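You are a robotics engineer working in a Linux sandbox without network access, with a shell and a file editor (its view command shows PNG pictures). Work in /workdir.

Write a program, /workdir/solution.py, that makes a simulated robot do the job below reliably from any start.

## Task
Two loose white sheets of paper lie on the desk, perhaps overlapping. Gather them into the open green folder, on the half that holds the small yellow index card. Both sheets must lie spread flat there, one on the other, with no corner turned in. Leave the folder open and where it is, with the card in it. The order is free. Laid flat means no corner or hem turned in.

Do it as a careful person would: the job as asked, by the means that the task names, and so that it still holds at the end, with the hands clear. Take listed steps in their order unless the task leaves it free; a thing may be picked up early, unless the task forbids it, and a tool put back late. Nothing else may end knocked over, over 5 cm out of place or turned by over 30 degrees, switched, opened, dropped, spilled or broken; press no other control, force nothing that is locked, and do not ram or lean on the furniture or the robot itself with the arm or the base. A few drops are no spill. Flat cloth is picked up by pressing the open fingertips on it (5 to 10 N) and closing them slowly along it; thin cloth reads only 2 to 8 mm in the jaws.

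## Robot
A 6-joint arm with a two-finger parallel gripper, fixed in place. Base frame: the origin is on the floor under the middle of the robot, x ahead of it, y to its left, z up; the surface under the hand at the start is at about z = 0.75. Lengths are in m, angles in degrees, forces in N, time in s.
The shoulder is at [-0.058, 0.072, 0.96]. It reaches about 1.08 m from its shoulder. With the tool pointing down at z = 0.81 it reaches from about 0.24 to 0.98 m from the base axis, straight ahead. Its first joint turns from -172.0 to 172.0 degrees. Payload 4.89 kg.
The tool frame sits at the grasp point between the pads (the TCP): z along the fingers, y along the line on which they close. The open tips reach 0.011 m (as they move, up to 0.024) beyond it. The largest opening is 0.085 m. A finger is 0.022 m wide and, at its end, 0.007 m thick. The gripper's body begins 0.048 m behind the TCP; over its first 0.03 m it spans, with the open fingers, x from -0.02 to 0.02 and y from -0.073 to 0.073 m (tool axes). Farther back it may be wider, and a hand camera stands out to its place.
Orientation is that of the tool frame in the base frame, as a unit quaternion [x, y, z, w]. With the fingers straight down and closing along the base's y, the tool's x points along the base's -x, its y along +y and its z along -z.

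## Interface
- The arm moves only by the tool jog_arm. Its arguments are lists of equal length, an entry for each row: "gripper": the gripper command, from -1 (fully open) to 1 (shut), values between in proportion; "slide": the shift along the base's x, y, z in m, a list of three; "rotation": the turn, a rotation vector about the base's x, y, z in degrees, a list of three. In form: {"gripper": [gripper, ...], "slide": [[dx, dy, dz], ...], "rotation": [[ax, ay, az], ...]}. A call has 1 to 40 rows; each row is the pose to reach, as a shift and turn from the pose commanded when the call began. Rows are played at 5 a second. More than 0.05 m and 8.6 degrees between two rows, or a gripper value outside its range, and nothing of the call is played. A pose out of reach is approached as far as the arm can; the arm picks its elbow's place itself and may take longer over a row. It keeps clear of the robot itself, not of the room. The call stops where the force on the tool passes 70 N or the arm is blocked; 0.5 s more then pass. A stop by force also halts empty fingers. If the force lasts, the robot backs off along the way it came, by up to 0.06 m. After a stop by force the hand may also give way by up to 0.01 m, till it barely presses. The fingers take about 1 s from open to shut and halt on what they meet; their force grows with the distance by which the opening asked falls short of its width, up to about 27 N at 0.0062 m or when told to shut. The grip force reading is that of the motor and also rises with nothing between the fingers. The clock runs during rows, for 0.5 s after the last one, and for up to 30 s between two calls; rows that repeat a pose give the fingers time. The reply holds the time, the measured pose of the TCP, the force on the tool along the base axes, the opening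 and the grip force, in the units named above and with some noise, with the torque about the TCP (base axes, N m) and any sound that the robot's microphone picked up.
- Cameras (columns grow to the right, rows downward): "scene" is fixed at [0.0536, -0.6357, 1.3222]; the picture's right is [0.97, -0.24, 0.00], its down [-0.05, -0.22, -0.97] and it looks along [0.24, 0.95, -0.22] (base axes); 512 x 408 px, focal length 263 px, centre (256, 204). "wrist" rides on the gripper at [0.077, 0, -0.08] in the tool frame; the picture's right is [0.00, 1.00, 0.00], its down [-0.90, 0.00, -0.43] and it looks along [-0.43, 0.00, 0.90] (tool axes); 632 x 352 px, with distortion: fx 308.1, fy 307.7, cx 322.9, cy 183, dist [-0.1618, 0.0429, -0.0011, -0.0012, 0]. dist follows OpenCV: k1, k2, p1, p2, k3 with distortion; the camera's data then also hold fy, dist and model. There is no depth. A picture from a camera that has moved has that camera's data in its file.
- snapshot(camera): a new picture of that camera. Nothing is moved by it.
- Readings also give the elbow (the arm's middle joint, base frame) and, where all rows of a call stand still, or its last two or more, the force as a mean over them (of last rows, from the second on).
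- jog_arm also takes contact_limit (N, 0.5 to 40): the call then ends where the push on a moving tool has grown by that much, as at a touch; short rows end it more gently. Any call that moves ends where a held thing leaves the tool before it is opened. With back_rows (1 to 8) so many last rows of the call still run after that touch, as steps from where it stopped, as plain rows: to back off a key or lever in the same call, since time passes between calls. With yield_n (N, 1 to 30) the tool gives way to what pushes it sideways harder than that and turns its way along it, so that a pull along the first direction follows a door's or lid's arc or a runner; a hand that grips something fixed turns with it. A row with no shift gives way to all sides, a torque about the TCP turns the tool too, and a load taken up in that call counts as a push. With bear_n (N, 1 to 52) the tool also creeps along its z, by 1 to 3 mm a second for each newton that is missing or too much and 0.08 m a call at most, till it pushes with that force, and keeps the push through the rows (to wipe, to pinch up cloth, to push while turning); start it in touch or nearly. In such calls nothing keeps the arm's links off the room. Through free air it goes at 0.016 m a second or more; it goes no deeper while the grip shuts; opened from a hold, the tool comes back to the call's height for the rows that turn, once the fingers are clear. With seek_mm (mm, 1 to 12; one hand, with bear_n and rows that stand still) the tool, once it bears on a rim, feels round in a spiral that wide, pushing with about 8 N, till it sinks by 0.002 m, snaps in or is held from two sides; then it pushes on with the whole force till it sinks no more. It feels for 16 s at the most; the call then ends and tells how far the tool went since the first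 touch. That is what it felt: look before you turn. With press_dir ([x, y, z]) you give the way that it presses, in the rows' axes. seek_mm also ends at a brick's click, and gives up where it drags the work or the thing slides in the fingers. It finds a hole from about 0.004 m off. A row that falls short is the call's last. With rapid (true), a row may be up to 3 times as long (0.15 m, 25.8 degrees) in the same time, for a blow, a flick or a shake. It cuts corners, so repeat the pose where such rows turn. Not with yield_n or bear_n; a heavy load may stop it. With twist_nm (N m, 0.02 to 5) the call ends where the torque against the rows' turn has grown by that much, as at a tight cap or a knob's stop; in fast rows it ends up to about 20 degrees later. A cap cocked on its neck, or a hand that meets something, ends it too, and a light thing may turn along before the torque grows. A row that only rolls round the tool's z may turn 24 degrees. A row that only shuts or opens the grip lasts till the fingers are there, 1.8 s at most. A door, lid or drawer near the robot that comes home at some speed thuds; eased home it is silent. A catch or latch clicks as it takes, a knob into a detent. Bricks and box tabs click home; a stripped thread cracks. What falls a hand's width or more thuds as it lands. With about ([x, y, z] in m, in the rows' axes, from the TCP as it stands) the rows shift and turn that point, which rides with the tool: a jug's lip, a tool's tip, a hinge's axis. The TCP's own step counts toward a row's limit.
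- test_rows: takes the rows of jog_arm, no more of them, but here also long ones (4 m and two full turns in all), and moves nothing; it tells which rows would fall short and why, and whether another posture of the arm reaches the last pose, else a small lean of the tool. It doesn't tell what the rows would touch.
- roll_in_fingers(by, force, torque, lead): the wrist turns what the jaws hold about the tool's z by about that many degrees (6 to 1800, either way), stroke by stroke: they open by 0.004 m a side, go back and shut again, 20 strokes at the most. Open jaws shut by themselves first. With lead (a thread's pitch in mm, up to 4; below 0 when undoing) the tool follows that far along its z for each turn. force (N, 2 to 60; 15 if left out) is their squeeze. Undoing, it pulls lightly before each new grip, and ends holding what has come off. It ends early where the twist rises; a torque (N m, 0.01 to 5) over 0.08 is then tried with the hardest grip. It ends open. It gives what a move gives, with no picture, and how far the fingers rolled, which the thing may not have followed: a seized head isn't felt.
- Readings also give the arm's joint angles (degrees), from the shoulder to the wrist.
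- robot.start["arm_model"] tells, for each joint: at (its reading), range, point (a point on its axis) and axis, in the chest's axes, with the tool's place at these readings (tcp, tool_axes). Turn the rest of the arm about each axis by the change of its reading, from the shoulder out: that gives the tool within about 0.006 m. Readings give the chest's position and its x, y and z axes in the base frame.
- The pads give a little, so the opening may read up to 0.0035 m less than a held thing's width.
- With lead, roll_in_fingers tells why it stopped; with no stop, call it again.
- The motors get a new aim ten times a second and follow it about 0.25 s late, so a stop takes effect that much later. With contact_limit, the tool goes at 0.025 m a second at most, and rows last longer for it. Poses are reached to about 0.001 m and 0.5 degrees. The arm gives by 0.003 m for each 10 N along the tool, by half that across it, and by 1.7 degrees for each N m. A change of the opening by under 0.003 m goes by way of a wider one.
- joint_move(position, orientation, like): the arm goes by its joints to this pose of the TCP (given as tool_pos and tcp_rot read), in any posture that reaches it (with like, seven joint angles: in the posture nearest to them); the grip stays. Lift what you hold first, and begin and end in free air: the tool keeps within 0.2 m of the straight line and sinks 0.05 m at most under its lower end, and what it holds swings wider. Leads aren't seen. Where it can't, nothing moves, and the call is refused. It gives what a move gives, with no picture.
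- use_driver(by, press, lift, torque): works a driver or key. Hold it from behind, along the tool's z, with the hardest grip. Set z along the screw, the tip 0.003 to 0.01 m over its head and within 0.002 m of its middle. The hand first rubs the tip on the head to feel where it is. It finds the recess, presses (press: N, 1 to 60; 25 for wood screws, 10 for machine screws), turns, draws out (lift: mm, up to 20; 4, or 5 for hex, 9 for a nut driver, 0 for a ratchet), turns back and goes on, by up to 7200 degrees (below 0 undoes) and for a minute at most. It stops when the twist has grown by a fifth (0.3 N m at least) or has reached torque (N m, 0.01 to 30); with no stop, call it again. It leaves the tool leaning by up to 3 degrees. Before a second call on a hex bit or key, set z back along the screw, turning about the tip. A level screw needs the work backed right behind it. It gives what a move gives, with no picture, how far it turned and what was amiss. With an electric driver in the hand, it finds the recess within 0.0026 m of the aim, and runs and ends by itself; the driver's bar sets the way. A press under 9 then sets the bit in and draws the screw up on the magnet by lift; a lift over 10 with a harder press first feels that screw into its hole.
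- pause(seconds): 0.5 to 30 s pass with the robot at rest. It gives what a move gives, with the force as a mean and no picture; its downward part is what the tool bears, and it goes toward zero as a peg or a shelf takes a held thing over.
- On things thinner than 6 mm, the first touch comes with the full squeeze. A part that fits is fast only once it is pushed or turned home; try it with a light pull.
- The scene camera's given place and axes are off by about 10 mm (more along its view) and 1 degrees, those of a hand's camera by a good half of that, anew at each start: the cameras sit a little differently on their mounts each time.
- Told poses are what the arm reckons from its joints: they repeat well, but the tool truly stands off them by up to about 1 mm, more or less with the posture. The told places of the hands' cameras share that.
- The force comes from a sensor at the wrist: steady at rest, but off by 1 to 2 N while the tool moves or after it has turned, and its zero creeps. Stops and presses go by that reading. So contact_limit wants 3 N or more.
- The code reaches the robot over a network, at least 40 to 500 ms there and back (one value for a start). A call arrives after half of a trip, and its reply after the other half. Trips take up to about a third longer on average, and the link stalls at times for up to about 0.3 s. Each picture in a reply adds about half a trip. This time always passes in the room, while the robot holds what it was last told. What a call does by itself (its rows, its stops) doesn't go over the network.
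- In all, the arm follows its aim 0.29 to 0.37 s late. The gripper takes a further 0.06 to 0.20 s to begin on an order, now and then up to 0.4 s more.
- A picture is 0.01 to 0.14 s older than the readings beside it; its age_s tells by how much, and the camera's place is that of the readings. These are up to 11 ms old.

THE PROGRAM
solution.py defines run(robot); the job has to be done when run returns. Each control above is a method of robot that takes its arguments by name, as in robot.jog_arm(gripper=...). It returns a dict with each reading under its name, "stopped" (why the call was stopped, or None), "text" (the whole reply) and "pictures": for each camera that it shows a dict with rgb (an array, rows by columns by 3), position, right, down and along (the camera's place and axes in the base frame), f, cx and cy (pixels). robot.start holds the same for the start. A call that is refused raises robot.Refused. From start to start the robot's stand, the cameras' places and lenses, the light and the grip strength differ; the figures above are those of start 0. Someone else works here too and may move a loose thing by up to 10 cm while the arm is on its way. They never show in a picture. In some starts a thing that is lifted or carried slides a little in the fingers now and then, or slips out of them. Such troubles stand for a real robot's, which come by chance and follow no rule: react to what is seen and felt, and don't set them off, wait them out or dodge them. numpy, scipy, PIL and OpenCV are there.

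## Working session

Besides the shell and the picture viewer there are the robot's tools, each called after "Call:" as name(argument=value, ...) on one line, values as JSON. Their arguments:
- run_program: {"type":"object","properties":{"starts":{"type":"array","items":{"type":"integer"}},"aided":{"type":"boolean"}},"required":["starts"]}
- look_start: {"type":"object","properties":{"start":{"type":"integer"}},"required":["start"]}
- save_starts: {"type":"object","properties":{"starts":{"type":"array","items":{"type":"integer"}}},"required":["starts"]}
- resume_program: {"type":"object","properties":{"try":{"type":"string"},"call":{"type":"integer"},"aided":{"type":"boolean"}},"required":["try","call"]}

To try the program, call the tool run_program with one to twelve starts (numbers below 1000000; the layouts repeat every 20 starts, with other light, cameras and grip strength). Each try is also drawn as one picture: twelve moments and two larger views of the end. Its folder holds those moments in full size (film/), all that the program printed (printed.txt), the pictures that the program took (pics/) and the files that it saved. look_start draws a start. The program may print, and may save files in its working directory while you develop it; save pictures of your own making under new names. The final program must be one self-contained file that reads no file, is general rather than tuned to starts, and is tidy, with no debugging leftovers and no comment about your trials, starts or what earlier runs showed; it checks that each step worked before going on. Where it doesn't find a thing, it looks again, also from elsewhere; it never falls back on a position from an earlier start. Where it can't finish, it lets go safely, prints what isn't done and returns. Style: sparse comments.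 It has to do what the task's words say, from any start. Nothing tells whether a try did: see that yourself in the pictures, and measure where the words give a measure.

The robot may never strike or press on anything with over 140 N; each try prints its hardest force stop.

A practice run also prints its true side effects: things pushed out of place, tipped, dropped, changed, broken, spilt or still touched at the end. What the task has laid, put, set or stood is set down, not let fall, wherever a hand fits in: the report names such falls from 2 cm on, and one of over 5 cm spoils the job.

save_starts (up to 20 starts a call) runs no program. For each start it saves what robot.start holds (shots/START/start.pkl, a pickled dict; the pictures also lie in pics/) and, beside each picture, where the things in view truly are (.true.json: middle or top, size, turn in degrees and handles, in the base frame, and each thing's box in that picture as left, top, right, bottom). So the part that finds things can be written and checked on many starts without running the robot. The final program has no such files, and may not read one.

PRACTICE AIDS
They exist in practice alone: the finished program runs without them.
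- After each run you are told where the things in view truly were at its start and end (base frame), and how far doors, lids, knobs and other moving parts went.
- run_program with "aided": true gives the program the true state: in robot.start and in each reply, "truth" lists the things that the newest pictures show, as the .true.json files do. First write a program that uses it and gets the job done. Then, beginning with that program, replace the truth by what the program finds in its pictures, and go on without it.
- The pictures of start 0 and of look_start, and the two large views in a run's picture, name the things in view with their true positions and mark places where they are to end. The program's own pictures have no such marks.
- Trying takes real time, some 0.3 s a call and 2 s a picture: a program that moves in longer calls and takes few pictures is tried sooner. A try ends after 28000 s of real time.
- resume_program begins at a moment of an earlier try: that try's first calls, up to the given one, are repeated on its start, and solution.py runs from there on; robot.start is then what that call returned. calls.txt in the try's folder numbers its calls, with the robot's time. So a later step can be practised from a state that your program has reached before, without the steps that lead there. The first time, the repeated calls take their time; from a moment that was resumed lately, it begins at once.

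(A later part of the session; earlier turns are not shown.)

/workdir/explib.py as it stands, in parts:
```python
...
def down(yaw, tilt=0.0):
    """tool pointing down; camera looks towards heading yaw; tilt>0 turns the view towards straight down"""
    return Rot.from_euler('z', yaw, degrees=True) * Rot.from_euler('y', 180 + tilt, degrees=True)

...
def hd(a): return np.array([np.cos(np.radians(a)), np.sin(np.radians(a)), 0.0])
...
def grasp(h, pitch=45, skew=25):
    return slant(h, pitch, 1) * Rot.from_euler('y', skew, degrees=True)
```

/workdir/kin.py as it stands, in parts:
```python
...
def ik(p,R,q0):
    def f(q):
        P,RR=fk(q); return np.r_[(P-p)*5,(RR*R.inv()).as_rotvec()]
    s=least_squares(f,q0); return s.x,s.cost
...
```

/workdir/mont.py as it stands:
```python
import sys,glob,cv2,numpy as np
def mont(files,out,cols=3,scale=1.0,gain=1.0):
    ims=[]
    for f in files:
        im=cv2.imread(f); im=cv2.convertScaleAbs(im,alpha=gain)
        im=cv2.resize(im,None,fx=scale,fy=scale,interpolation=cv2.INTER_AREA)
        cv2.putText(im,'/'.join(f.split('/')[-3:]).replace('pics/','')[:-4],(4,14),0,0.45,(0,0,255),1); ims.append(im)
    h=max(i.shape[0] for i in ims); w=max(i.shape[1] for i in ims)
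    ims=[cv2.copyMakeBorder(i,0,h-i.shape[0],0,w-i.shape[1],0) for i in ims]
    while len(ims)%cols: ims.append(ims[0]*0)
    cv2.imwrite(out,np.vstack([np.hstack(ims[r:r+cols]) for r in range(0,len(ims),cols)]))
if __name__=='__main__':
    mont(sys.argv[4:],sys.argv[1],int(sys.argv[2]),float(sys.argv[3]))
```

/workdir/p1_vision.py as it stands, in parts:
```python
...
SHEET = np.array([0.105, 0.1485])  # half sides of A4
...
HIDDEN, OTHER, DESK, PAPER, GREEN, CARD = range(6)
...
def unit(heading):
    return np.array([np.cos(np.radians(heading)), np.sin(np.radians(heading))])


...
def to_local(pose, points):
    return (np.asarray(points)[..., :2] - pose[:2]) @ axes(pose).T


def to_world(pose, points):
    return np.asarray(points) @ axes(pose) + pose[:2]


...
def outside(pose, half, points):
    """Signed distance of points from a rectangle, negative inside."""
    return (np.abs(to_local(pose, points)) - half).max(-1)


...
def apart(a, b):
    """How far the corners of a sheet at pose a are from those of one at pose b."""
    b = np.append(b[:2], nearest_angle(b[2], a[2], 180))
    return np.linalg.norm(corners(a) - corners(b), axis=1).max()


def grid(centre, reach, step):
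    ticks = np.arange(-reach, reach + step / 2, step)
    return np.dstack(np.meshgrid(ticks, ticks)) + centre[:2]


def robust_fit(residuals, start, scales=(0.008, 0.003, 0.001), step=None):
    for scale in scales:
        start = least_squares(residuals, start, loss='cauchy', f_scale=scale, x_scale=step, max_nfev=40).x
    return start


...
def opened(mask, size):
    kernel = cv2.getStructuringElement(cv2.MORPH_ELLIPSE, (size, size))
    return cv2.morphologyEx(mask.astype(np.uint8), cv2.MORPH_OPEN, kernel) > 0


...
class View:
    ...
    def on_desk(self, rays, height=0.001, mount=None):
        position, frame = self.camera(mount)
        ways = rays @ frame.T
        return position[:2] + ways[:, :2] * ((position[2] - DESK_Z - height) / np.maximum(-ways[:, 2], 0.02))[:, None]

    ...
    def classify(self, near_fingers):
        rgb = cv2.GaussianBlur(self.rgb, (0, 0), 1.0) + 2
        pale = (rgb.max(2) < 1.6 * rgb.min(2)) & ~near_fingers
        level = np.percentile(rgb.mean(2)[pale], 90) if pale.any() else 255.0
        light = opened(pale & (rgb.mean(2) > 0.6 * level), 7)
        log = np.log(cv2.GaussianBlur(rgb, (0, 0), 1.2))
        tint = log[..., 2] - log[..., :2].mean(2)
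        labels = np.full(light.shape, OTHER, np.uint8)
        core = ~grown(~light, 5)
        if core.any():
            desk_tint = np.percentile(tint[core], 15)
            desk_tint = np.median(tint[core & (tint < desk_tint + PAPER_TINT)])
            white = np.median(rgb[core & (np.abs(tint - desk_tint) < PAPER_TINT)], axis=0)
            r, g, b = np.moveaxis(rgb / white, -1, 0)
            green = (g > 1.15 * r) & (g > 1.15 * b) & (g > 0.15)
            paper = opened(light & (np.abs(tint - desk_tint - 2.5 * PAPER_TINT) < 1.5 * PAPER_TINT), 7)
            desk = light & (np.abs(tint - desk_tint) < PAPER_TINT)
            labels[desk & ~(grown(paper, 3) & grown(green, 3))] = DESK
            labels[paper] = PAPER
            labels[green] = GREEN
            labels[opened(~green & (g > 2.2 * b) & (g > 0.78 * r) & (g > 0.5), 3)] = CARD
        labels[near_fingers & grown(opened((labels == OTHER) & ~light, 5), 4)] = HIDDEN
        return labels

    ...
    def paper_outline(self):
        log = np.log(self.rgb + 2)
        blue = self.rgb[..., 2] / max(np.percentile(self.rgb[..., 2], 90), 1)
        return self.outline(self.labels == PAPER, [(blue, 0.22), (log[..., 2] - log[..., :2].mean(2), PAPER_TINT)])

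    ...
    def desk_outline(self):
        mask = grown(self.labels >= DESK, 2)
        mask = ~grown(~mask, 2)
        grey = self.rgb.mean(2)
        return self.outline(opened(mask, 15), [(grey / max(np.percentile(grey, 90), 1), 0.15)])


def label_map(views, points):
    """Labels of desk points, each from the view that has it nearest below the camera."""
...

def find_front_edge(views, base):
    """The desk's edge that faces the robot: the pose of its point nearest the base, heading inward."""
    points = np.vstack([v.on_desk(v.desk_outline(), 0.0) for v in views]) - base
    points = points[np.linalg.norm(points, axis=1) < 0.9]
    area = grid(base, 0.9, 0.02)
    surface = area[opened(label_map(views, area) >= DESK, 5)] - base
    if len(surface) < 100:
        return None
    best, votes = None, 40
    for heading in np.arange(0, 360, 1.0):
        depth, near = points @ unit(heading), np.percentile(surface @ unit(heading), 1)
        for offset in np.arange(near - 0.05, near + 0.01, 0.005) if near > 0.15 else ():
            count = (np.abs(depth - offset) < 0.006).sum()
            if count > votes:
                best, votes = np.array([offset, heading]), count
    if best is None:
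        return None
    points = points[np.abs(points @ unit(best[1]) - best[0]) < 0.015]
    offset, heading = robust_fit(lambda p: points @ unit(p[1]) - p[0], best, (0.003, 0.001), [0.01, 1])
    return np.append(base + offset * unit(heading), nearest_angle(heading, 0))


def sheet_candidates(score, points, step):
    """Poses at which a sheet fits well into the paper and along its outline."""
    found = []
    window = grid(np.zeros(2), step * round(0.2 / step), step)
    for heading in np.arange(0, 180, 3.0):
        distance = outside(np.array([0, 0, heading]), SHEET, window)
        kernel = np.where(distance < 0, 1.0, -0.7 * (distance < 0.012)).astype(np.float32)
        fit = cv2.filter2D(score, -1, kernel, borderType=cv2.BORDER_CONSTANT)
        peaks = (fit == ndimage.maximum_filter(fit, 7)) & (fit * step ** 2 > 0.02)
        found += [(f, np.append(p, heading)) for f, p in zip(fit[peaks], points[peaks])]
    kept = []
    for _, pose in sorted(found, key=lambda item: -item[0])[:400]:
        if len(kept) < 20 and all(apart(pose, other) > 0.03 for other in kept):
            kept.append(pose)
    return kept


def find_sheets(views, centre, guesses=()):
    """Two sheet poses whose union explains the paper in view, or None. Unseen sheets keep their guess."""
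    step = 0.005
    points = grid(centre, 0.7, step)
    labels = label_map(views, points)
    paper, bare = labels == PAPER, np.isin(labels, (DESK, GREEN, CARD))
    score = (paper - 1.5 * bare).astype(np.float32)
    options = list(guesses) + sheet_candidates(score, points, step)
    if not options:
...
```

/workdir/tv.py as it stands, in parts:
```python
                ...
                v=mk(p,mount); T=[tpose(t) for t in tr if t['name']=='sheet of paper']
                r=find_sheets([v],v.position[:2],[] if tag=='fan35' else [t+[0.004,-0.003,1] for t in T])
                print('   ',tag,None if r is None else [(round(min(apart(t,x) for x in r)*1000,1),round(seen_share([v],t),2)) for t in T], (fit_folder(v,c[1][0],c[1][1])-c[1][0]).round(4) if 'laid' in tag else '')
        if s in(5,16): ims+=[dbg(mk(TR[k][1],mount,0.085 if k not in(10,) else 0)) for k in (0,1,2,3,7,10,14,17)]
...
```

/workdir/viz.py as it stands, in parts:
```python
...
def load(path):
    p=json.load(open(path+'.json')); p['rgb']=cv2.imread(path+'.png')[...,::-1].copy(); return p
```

```bash
cd /workdir && python3 - <<'E'
import pickle,numpy as np,glob,json
seen={}
for s in (2,5,16):
    for tag,p,tr in pickle.load(open(f'runs/004_start{s}/tr.pkl','rb')):
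        for t in tr: seen.setdefault(t['name'],t)
for f in glob.glob('shots/2/pics/*.true.json')+glob.glob('shots/5/pics/*.true.json'):
    j=json.load(open(f))
    for t in (j if isinstance(j,list) else j.get('things',[])): seen.setdefault(t['name'],t)
n=np.array([.7071,.7071]); tt=np.array([.7071,-.7071])
for k,t in seen.items():
    c=np.array(t.get('centre',t.get('top',t.get('middle',[0,0,0]))))
    print(k,c,'n-e %.3f t %.3f'%(c[:2]@n-0.28,c[:2]@tt),t.get('size'),t.get('yaw'))
E
python3 mont.py pics/a.png 2 1.5 runs/004_start16/pics/*001*wrist.png runs/004_start16/pics/*005*wrist.png 2>&1 | tail -1; ls runs/004_start16/pics | head -20; ls runs/004_start16/film
```

```text
sheet of paper [0.633 0.47  0.751] n-e 0.500 t 0.115 None None
open folder [0.372 0.678 0.751] n-e 0.462 t -0.216 [0.23, 0.306] -19.0
left monitor screen [0.517 0.947 1.003] n-e 0.755 t -0.304 None None
index card [0.372 0.678 0.752] n-e 0.462 t -0.216 [0.127, 0.076, 0.002] -45.0
green folder [0.368 0.68  0.753] n-e 0.461 t -0.221 [0.245, 0.308, 0.005] -19.0
left monitor power key [0.671 0.78  0.875] n-e 0.746 t -0.077 None None
folder cover [0.141 0.758 0.751] n-e 0.356 t -0.436 None None
left monitor [0.539 0.979 0.922] n-e 0.793 t -0.311 [0.236, 0.178, 0.345] -42.0
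left mouse right button [0.646 0.825 0.772] n-e 0.760 t -0.127 None None
left mouse left button [0.676 0.831 0.772] n-e 0.786 t -0.110 None None
left computer mouse [0.656 0.854 0.765] n-e 0.788 t -0.140 [0.109, 0.059, 0.031] -78.0
ctrl key [0.687 0.87  0.791] n-e 0.821 t -0.129 None None
right monitor screen [1.003 0.157 1.002] n-e 0.540 t 0.598 None None
right monitor power key [0.824 0.023 0.866] n-e 0.319 t 0.566 None None
right monitor brighter key [0.844 0.041 0.867] n-e 0.346 t 0.568 None None
right monitor dimmer key [0.86  0.055 0.868] n-e 0.367 t 0.569 None None
right mouse cord [0.979 0.11  0.763] n-e 0.490 t 0.614 None None
space key [0.771 0.786 0.791] n-e 0.821 t -0.011 None None
left mouse cord [0.781 0.756 0.714] n-e 0.807 t 0.018 None None
sym key [0.838 0.719 0.791] n-e 0.821 t 0.084 None None
menu key [0.854 0.702 0.791] n-e 0.820 t 0.107 None None
right ctrl key [0.871 0.686 0.791] n-e 0.821 t 0.131 None None
keyboard [0.854 0.752 0.773] n-e 0.856 t 0.072 [0.442, 0.148, 0.012] -45.0
left monitor brighter key [0.651 0.797 0.875] n-e 0.744 t -0.103 None None
left mouse wheel [0.663 0.822 0.769] n-e 0.770 t -0.112 None None
fn key [0.704 0.853 0.791] n-e 0.821 t -0.105 None None
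alt key [0.721 0.836 0.791] n-e 0.821 t -0.081 None None
left monitor dimmer key [0.635 0.812 0.875] n-e 0.743 t -0.125 None None
right shift key [0.874 0.709 0.786] n-e 0.839 t 0.117 None None
right monitor tilt joint [1.022 0.136 1.012] n-e 0.539 t 0.626 None None
cable flap [0.874 0.707 0.767] n-e 0.838 t 0.118 None None
left key [0.889 0.668 0.791] n-e 0.821 t 0.156 None None
down key [0.903 0.654 0.791] n-e 0.821 t 0.176 None None

000_scene.json
000_scene.png
000_wrist.json
000_wrist.png
003_wrist.json
003_wrist.png
006_wrist.json
006_wrist.png
009_wrist.json
009_wrist.png
012_wrist.json
012_wrist.png
014_wrist.json
014_wrist.png
017_wrist.json
017_wrist.png
031_wrist.json
031_wrist.png
042_wrist.json
042_wrist.png
00_0s.png
01_17s.png
02_35s.png
03_52s.png
04_69s.png
05_88s.png
06_101s.png
07_122s.png
08_149s.png
09_178s.png
10_213s.png
11_246s.png
```

```bash
cd /workdir && grep -E '^(pre|in |scoop|shut|open|back|down|pull|entry|carry)' runs/004_start5/log.txt | cut -c1-200 | head -24; python3 - <<'E'
import pickle,numpy as np
from scipy.spatial.transform import Rotation as R
for s in range(20):
    d=pickle.load(open(f'/workdir/shots/{s}/start.pkl','rb'))
    print(s,np.round(d['tool_pos'],2),np.round(R.from_quat(d['tcp_rot']).as_euler('ZXY',degrees=True)),d['joint angles'],d['opening'])
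print(d['arm_model'])
E
```

```text
pre t=67.0 [0.4396, -0.185, 0.756] F [-1.3, 0.4, -2.5] op 0.0507 0.1 j [-62.5, 31.5, 0.0, 119.7, 108.1, 61.1, -39.6] 
in t=69.4 [0.4945, -0.1305, 0.7566] F [-1.4, 0.8, -2.3] op 0.0507 0.1 j [-53.6, 32.1, 0.0, 119.9, 113.2, 55.3, -31.7] 
scoop t=71.2 [0.4942, -0.1306, 0.7933] F [-0.9, 0.5, -2.3] op 0.0507 0.1 j [-53.6, 27.1, 0.0, 119.5, 107.9, 55.3, -31.6] 
shut t=74.3 [0.4848, -0.14, 0.7902] F [-1.0, 1.3, -2.6] op 0.0016 31.0 j [-55.2, 27.3, 0.0, 119.6, 107.4, 56.2, -33.2] 
carry t=77.0 [0.5673, -0.0579, 0.7982] F [-1.4, 0.8, -2.5] op 0.0016 30.4 j [-41.8, 29.2, 0.0, 117.1, 115.2, 48.4, -19.4] 
carry t=82.3 [0.5744, 0.062, 0.798] F [-0.2, 1.8, -3.1] op 0.0016 31.2 j [-9.0, 44.0, 0.0, 142.8, 237.0, 88.3, 111.2] 
carry t=87.0 [0.3552, 0.3233, 0.7986] F [0.0, 1.6, -2.5] op 0.0016 30.7 j [48.8, 40.7, 0.0, 144.8, 223.2, 126.3, 150.5] 
entry t=90.7 [0.461, 0.5633, 0.8085] F [-0.2, 1.4, -2.7] op 0.0016 30.8 j [53.2, 46.8, 0.0, 108.5, 198.7, 118.9, 139.9] 
pull t=95.4 [0.3071, 0.7006, 0.7984] F [-0.1, 1.2, -2.7] op 0.0016 31.0 j [72.4, 52.2, 0.0, 92.9, 177.7, 130.9, 158.5] 
down t=97.9 [0.2797, 0.7107, 0.7842] F [0.0, 1.1, -2.8] op 0.0016 31.2 j [75.0, 53.9, 0.0, 91.5, 176.0, 132.2, 161.4] 
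open t=100.0 [0.2798, 0.7107, 0.7843] F [-0.2, 1.5, -2.9] op 0.0129 0.1 j [75.0, 53.9, 0.0, 91.5, 176.0, 132.2, 161.4] 
back t=102.3 [0.2319, 0.7264, 0.792] F [0.2, 1.2, -3.1] op 0.0129 0.0 j [79.4, 53.4, 0.0, 89.4, 169.8, 134.3, 166.7] 
pre t=181.1 [0.441, -0.1886, 0.756] F [-1.3, 0.6, -2.8] op 0.0507 0.1 j [-62.3, 32.0, 0.0, 118.5, 106.9, 61.5, -40.6] 
in t=183.5 [0.4939, -0.1331, 0.7562] F [-1.6, 0.9, -2.7] op 0.0507 0.0 j [-53.6, 32.5, 0.0, 119.1, 112.0, 55.7, -32.9] 
scoop t=185.3 [0.494, -0.1332, 0.7932] F [-1.2, 0.5, -3.0] op 0.0507 0.0 j [-53.6, 27.6, 0.0, 118.6, 106.6, 55.7, -32.9] 
shut t=188.4 [0.4845, -0.1432, 0.7904] F [-1.2, 0.9, -2.8] op 0.0016 30.8 j [-55.2, 27.8, 0.0, 118.6, 106.1, 56.7, -34.2] 
carry t=191.1 [0.5679, -0.057, 0.7981] F [-1.4, 0.2, -2.6] op 0.0016 30.8 j [-41.5, 29.5, 0.0, 116.4, 114.0, 48.6, -20.4] 
carry t=196.3 [0.5747, 0.0628, 0.7982] F [-0.1, 1.4, -3.0] op 0.0016 30.9 j [-8.7, 44.0, 0.0, 142.7, 236.9, 88.7, 111.9] 
carry t=201.1 [0.3557, 0.3249, 0.7987] F [0.0, 1.0, -3.5] op 0.0016 30.5 j [48.9, 40.1, 0.0, 144.6, 221.7, 126.3, 151.1] 
entry t=204.7 [0.4625, 0.564, 0.8079] F [-0.4, 0.9, -3.0] op 0.0016 30.8 j [53.0, 46.8, 0.0, 108.2, 197.9, 118.8, 140.1] 
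pull t=209.4 [0.3084, 0.7017, 0.7978] F [-0.2, 1.4, -3.1] op 0.0016 30.4 j [72.3, 52.2, 0.0, 92.7, 177.0, 130.7, 158.8] 
down t=212.0 [0.2809, 0.7112, 0.7839] F [-0.1, 1.2, -3.2] op 0.0016 30.3 j [74.9, 53.8, 0.0, 91.3, 175.4, 132.0, 161.7] 
open t=214.3 [0.2809, 0.7112, 0.7841] F [-0.5, 1.1, -3.1] op 0.0133 0.1 j [74.9, 53.8, 0.0, 91.3, 175.4, 132.0, 161.7] 
back t=216.5 [0.2326, 0.7274, 0.7926] F [-0.1, 1.0, -3.2] op 0.0133 0.1 j [79.3, 53.3, 0.0, 89.1, 169.1, 134.1, 167.0] 
0 [0.26 0.59 1.06] [ -0.   0. 180.] [58.7, 16.3, 0.0, 84.1, 100.5, 90.0, 58.7] 0.0851
1 [0.24 0.52 1.05] [ -0.  -0. 180.] [57.0, 7.7, 0.0, 95.6, 103.2, 90.0, 57.1] 0.0853
2 [0.52 0.15 1.06] [ -0.   0. 180.] [1.4, -2.9, 0.0, 105.6, 102.7, 90.0, 1.4] 0.0851
3 [0.4  0.37 1.04] [ -0.   0. 180.] [31.6, 1.1, 0.0, 104.7, 105.8, 90.0, 31.6] 0.0853
4 [0.27 0.52 1.04] [  0.   0. 180.] [53.9, 9.1, 0.0, 95.6, 104.7, 90.0, 53.8] 0.0852
5 [0.37 0.5  0.99] [ -0.   0. 180.] [44.9, 14.1, 0.0, 96.7, 110.8, 89.9, 44.9] 0.085
6 [0.56 0.07 0.99] [   0.    0. -180.] [-7.6, 2.7, 0.0, 109.4, 111.9, 90.0, -7.6] 0.0853
7 [0.52 0.01 1.01] [   0.    0. -180.] [-16.2, -4.5, 0.0, 114.4, 109.8, 90.0, -16.3] 0.085
8 [0.55 0.19 1.05] [ -0.   0. 180.] [6.0, 3.1, 0.0, 100.3, 103.4, 90.0, 6.1] 0.0853
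9 [0.13 0.44 1.09] [ -0.   0. 180.] [63.7, -8.0, 0.0, 105.8, 97.9, 89.9, 63.7] 0.0852
10 [0.37 0.39 1.02] [ -0.   0. 180.] [36.0, 1.5, 0.0, 106.7, 108.1, 90.0, 36.0] 0.0851
11 [0.49 0.31 1.05] [  -0.    0. -180.] [21.0, 3.8, 0.0, 99.6, 103.3, 89.9, 21.1] 0.0851
12 [0.25 0.53 1.01] [ -0.   0. 180.] [56.7, 10.1, 0.0, 98.8, 108.8, 90.0, 56.9] 0.0851
13 [0.34 0.37 1.08] [ -0.   0. 180.] [36.0, -6.8, 0.0, 105.5, 98.7, 90.0, 35.9] 0.085
14 [0.05 0.5  1.04] [  0.   0. 180.] [75.8, 0.4, 0.0, 104.1, 104.7, 90.0, 75.8] 0.0852
15 [0.38 0.4  1.01] [  -0.    0. -180.] [36.0, 3.7, 0.0, 105.7, 109.2, 90.0, 36.0] 0.0852
16 [0.06 0.48 1.08] [ -0.   0. 180.] [73.8, -3.1, 0.0, 101.6, 98.5, 90.0, 73.8] 0.0852
17 [0.11 0.6  1.07] [ -0.  -0. 180.] [72.9, 13.9, 0.0, 85.6, 99.5, 90.0, 72.8] 0.085
18 [0.09 0.43 1.09] [ -0.   0. 180.] [67.4, -11.0, 0.0, 108.2, 97.1, 90.0, 67.5] 0.0852
19 [0.52 0.09 1.07] [ -0.   0. 180.] [-5.0, -5.1, 0.0, 105.7, 100.5, 90.0, -5.0] 0.0853
{'at': [-5.04, -5.14, 0.0, 105.7, 100.52, 90.02, -5.0], 'range': [[-170.0, 170.0], [-95.0, 112.0], [0.0, 0.0], [2.0, 164.0], [-66.0, 273.0], [-170.0, 170.0], [-175.0, 175.0]], 'point': [[0.06, 0.0, 0.0], [0.0721, 0.1375, 0.0], [0.0721, 0.1375, 0.0], [0.0227, 0.0103, 0.4233], [0.4065, -0.0235, 0.3515], [0.4177, 0.103, 0.3515], [0.5172, 0.0942, 0.2514]], 'axis': [[0.0, 0.0, 1.0], [0.0878, 0.9961, 0.0], [0.0, 0.0, 0.0], [0.0878, 0.9961, 0.0], [-0.0878, -0.9961, 0.0], [-0.9961, 0.0878, 0.0008], [-0.0008, -0.0003, -1.0]], 'slides': [False, False, False, False, False, False, False], 'tcp': [0.5171, 0.0941, 0.1093], 'tool_axes': [[-1.0, 0.0007, 0.0008], [0.0007, 1.0, -0.0003], [-0.0008, -0.0003, -1.0]]}
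```

```bash
cd /workdir && cat > k3.py <<'E'
from kin import *
Fs={'L0':(0.443,0.678),'L1':(0.407,0.714),'L2':(0.372,0.678)}
for skew in (25,30,35):
  for name,F in Fs.items():
    out=[]
    for d in range(0,360,45):
      for dy in (0,):
        f=np.array([*F,0])+hd(d)*0.10; fy=-19+dy; u=hd(fy)
        q,c=ik(f-u*0.14+Z*0.79,grasp(fy,45,skew),[75,54,91,176,132,161])
        out.append('%4.0f%s'%(q[5],'' if c<1e-8 else '!'))
    q,c=ik(np.array([*F,0])-hd(-19)*0.14+Z*0.79,grasp(-19,45,skew),[75,54,91,176,132,161])
    q2,c=ik(np.array([*F,0])-hd(-29)*0.14+Z*0.79,grasp(-29,45,skew),[75,54,91,176,132,161])
    print(skew,name,'nominal',q.round(),'turned -10: %.0f'%q2[5],' '.join(out))
for z in (1.0,1.05,1.1,1.15,1.2):
    for r in np.arange(0.6,1.0,0.01):
        q,c=ik(np.array([0.06+r,0,z]),down(0),[0,20,80,100,90,0])
        if c>1e-8 or q[2]<15: print(z,round(r,2)); break
E
python3 k3.py
```

```text
25 L0 nominal [ 73.  55.  88. 175. 131. 159.] turned -10: 172  151  155  161  167  169  164  156  150
25 L1 nominal [ 76.  57.  82. 168. 133. 163.] turned -10: 177  155  159  165  171  173  169  161  155
25 L2 nominal [ 79.  53.  90. 171. 134. 166.] turned -10: 180  156  161  168  174  177  173  163  157
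30 L0 nominal [ 72.  55.  91. 185. 128. 155.] turned -10: 167  147  151  157  162  164  159  151  147
30 L1 nominal [ 76.  58.  84. 178. 131. 159.] turned -10: 171  151  155  160  166  168  164  156  151
30 L2 nominal [ 78.  54.  92. 181. 132. 161.] turned -10: 174  152  156  163  169  172  167  159  152
35 L0 nominal [ 71.  56.  93. 193. 126. 151.] turned -10: 162  144  147  153  158  159  155  148  143
35 L1 nominal [ 75.  58.  87. 187. 128. 154.] turned -10: 166  147  151  156  161  163  159  152  147
35 L2 nominal [ 78.  55.  94. 190. 130. 156.] turned -10: 169  148  152  158  164  166  162  154  149
1.0 0.87
1.05 0.85
1.1 0.83
1.15 0.8
1.2 0.77
```

```bash
cd /workdir && python3 - <<'E'
s=open('p1_vision.py').read()
s=s.replace("""        pale = (rgb.max(2) < 1.6 * rgb.min(2)) & ~near_fingers
""","""        pale = rgb.max(2) < 1.6 * rgb.min(2)
""")
a=s.index('def find_front_edge'); b=s.index('def sheet_candidates')
s=s[:a]+'''def fit_edge(views, base, guess):
    """The desk's edge near the guess, as its point nearest the base and the heading inward, or None."""
    points = np.vstack([v.on_desk(v.desk_outline(), 0.0) for v in views])
    points = points[np.abs(to_local(guess, points)[:, 0]) < 0.015] - base
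    points = points[np.linalg.norm(points, axis=1) < 0.9]
    if len(points) < 40:
        return None
    start = [np.linalg.norm(guess[:2] - base), guess[2]]
    offset, heading = robust_fit(lambda p: points @ unit(p[1]) - p[0], start, (0.003, 0.001), [0.01, 1])
    return np.append(base + offset * unit(heading), heading)


def find_front_edge(views, base):
    """The straight edge that has all of the desk behind it, seen from the base, or None."""
    points = np.vstack([v.on_desk(v.desk_outline(), 0.0) for v in views]) - base
    points = points[np.linalg.norm(points, axis=1) < 0.9]
    area = grid(base, 0.9, 0.02)
    surface = area[opened(label_map(views, area) >= DESK, 5)] - base
    if len(surface) < 100:
        return None
    best, votes = None, 40
    for heading in np.arange(-180, 180, 1.0):
        depth, near = points @ unit(heading), np.percentile(surface @ unit(heading), 1)
        for offset in np.arange(near - 0.07, near + 0.01, 0.005) if near > 0.15 else ():
            count = (np.abs(depth - offset) < 0.006).sum()
            if count > votes:
                best, votes = np.append(base + offset * unit(heading), heading), count
    return None if best is None else fit_edge(views, base, best)


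'''+s[b:]
a=s.index('def find_sheets')
s=s[:a]+'''def fit_sheets(views, guesses):
    """Sheet poses near the guesses whose union explains the paper in view, or None."""
    start = np.concatenate(guesses)

    def gaps(x, at):
        return np.min([outside(pose, SHEET, at) for pose in x.reshape(-1, 3)], axis=0)

    edge = np.vstack([v.on_desk(v.paper_outline()) for v in views])
    edge = edge[np.abs(gaps(start, edge)) < 0.04]
    if len(edge) < 40:
        return None
    steps = np.array([0.01, 0.01, 3] * len(guesses))
    x = robust_fit(lambda x: np.append(gaps(x, edge), 0.0004 * (x - start) / steps), start, step=steps)
    points = grid(np.mean(guesses, axis=0), 0.8, 0.005)
    labels, distance = label_map(views, points), gaps(x, points)
    stray = (labels == PAPER) & (distance > 0.005) & (distance < 0.06)
    missing = np.isin(labels, (DESK, GREEN, CARD)) & (distance < -0.005)
    return list(x.reshape(-1, 3)) if opened(stray | missing, 2).sum() * 0.005 ** 2 < 0.0008 else None


def find_sheets(views, centre):
    """Poses of the two sheets that best explain the paper in view; alike where only one outline shows."""
    step = 0.005
    points = grid(centre, 0.7, step)
    labels = label_map(views, points)
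    score = ((labels == PAPER) - 1.5 * np.isin(labels, (DESK, GREEN, CARD))).astype(np.float32)
    options = sheet_candidates(score, points, step)
    covers = [outside(pose, SHEET, points) < 0 for pose in options]
    pairs = sorted(combinations_with_replacement(range(len(options)), 2),
                   key=lambda p: 0.0008 * len(set(p)) - score[covers[p[0]] | covers[p[1]]].sum() * step ** 2)
    for pair in pairs[:4]:
        sheets = fit_sheets(views, [options[i] for i in pair])
        if sheets:
            return sheets
    return None


def seen_share(views, pose):
    points = to_world(pose, grid(np.zeros(2), 0.95, 0.1).reshape(-1, 2) * SHEET)
    return (label_map(views, points) == PAPER).mean()
'''
open('p1_vision.py','w').write(s)
t=open('tv.py').read()
t=t.replace("r=find_sheets([v],v.position[:2],[] if tag=='fan35' else [t+[0.004,-0.003,1] for t in T])","r=find_sheets(V[:3],base+[.4,.4]) if tag=='fan35' else fit_sheets([v],[t+[0.014,-0.009,4] for t in T])")
t=t.replace("(round(min(apart(t,x) for x in r)*1000,1),round(seen_share([v],t),2))","'%.1f/%.2f'%(min(apart(t,x) for x in r)*1000,seen_share([v],t))")
open('tv.py','w').write(t)
E
time python3 tv.py
```

```text
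2 rough [2.53000e-01 7.17000e-01 3.41075e+02] [0.247 0.156] [0.065 0.04 ]
  mount [-0.3  2.7 -0.4] [0.04 0.17 0.11] folder [2.515000e-01 7.193000e-01 3.410105e+02] [0.2448 0.1534] true half centre in folder frame [1.274e-01 1.000e-04] card [  0.372    0.6783 134.9942] [0.0639 0.0385]
  edge [ 0.2282  0.1678 44.9372] t 0.6
    fan35 ['0.1/1.00', '0.8/0.99'] 
    sheets ['0.8/1.00', '0.7/1.00'] 
    staged ['0.5/1.00', '1.4/0.51'] 
    overhang ['0.3/1.00', '1.3/0.17'] 
    laid ['0.7/1.00', '29.0/0.00'] [ 0.0008 -0.0002 -0.147 ]
    laid2 ['0.5/1.00', '29.0/0.00'] [ 0.0004 -0.0005 -0.1165]
    sheets ['0.4/0.78', '0.6/1.00'] 
    staged ['1.9/0.10', '2.1/0.87'] 
    overhang ['28.9/0.01', '0.5/1.00'] 
    laid ['2.7/1.00', '2.1/1.00'] [ 0.0003 -0.0007 -0.1789]
    laid2 ['2.5/1.00', '2.2/1.00'] [0.0008 0.0003 0.013 ]
5 rough [2.53000e-01 7.22000e-01 3.40677e+02] [0.248 0.158] [0.065 0.04 ]
  mount [ 6.8 -1.  -1.1] [-0.19 -0.48 -0.47] folder [2.502000e-01 7.197000e-01 3.410265e+02] [0.2449 0.1532] true half centre in folder frame [0.1284 0.0011] card [  0.3711   0.6787 134.9877] [0.0643 0.0388]
  edge [ 0.2276  0.1678 45.0298] t 0.6
    fan35 ['1.1/1.00', '0.7/1.00'] 
    sheets ['0.6/1.00', '1.0/1.00'] 
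    staged ['0.5/1.00', '0.6/0.56'] 
    overhang ['0.4/1.00', '1.9/0.26'] 
    laid ['1.3/1.00', '28.9/0.00'] [ 1.100e-03 -2.000e-04 -2.051e-01]
    laid2 ['1.2/1.00', '28.9/0.00'] [0.0014 0.0001 0.0147]
    sheets ['1.7/0.80', '1.1/1.00'] 
    staged ['4.6/0.09', '3.5/0.85'] 
    overhang ['28.9/0.01', '0.9/1.00'] 
    laid ['1.1/1.00', '0.8/1.00'] [ 0.0011 -0.0002 -0.1336]
    laid2 ['1.4/1.00', '2.0/1.00'] [0.0013 0.0006 0.2127]
16 rough [2.52000e-01 7.17000e-01 3.40677e+02] [0.246 0.155] [0.064 0.04 ]
  mount [ 1.1  0.6 -6.4] [-0.3  -0.16 -0.21] folder [2.516000e-01 7.200000e-01 3.409631e+02] [0.2451 0.1537] true half centre in folder frame [ 0.1275 -0.0004] card [  0.3721   0.6788 134.9863] [0.0639 0.0384]
  edge [ 0.2283  0.168  44.9515] t 0.6
    fan35 ['0.6/1.00', '0.7/0.99'] 
    sheets ['0.8/1.00', '0.9/1.00'] 
    staged ['0.1/1.00', '0.7/0.47'] 
    overhang ['1.1/1.00', '1.0/0.15'] 
    laid ['1.0/1.00', '0.6/0.20'] [ 0.0012  0.0002 -0.1853]
    laid2 ['0.9/1.00', '1.0/0.21'] [ 0.0008  0.     -0.1507]
    sheets ['1.5/0.81', '0.5/1.00'] 
    staged ['3.4/0.11', '0.6/1.00'] 
    overhang ['5.6/0.02', '1.0/1.00'] 
    laid ['1.8/1.00', '1.4/1.00'] [ 0.0006 -0.     -0.1041]
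    laid2 ['1.5/1.00', '0.5/1.00'] [ 0.0002  0.0001 -0.0125]
0 rough [3.29000e-01 7.28000e-01 3.41565e+02] [0.252 0.163] [0.065 0.045]
  mount [ 2.8 -5.8  5.2] [0.16 0.08 0.6 ] folder [3.219000e-01 7.188000e-01 3.409851e+02] [0.2448 0.1534] true half centre in folder frame [0.1278 0.0009] card [  0.4424   0.6776 135.    ] [0.064  0.0386]
  edge [ 0.263   0.2021 44.8661] t 0.6
7 rough [2.87000e-01 7.58000e-01 3.41175e+02] [0.25  0.157] [0.066 0.041]
  mount [ 0.4 -6.5  6.6] [-0.52  0.03  0.07] folder [2.84700e-01 7.54000e-01 3.41096e+02] [0.2447 0.1533] true half centre in folder frame [0.1286 0.0017] card [  0.4054   0.7132 135.0815] [0.0641 0.0387]
  edge [ 0.2619  0.2024 45.0659] t 0.6
13 rough [2.850e-01 7.550e-01 3.412e+02] [0.25  0.159] [0.064 0.041]
  mount [-3.7  5.   6.7] [0.15 0.05 0.13] folder [2.877000e-01 7.557000e-01 3.410289e+02] [0.2451 0.1538] true half centre in folder frame [ 0.1263 -0.0007] card [  0.4082   0.7146 135.0245] [0.0639 0.0384]
  edge [ 0.264   0.2036 44.9442] t 0.6
real	0m9.658s
user	0m10.224s
sys	0m0.485s
```

```bash
cd /workdir && ls && grep -n '^def \|^class ' p1_vision.py
```

```text
col.py
e1.py
e2.py
e3.py
e4.py
explib.py
k2.py
k3.py
kin.py
mont.py
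p1_vision.py
pics
runs
shots
show.py
solution.py
start0
tv.py
tv0.py
viz.py
22:class Trouble(Exception):
28:def unit(heading):
32:def heading_of(vector):
36:def nearest_angle(angle, reference, period=360.0):
40:def axes(pose):
44:def to_local(pose, points):
48:def to_world(pose, points):
52:def shifted(pose, along=0.0, across=0.0, turn=0.0):
56:def outside(pose, half, points):
61:def corners(pose, half=SHEET):
65:def apart(a, b):
71:def grid(centre, reach, step):
76:def robust_fit(residuals, start, scales=(0.008, 0.003, 0.001), step=None):
84:def opened(mask, size):
89:def grown(mask, by):
94:def sample(image, pixels):
98:class View:
228:def label_map(views, points):
242:def blobs(mask, points, least_area, step):
250:def find_folder(views, base):
266:def fit_folder(view, guess, half):
278:def calibrate(views, folder, card):
297:def fit_edge(views, base, guess):
309:def find_front_edge(views, base):
327:def sheet_candidates(score, points, step):
344:def fit_sheets(views, guesses):
364:def find_sheets(views, centre):
381:def seen_share(views, pose):
```

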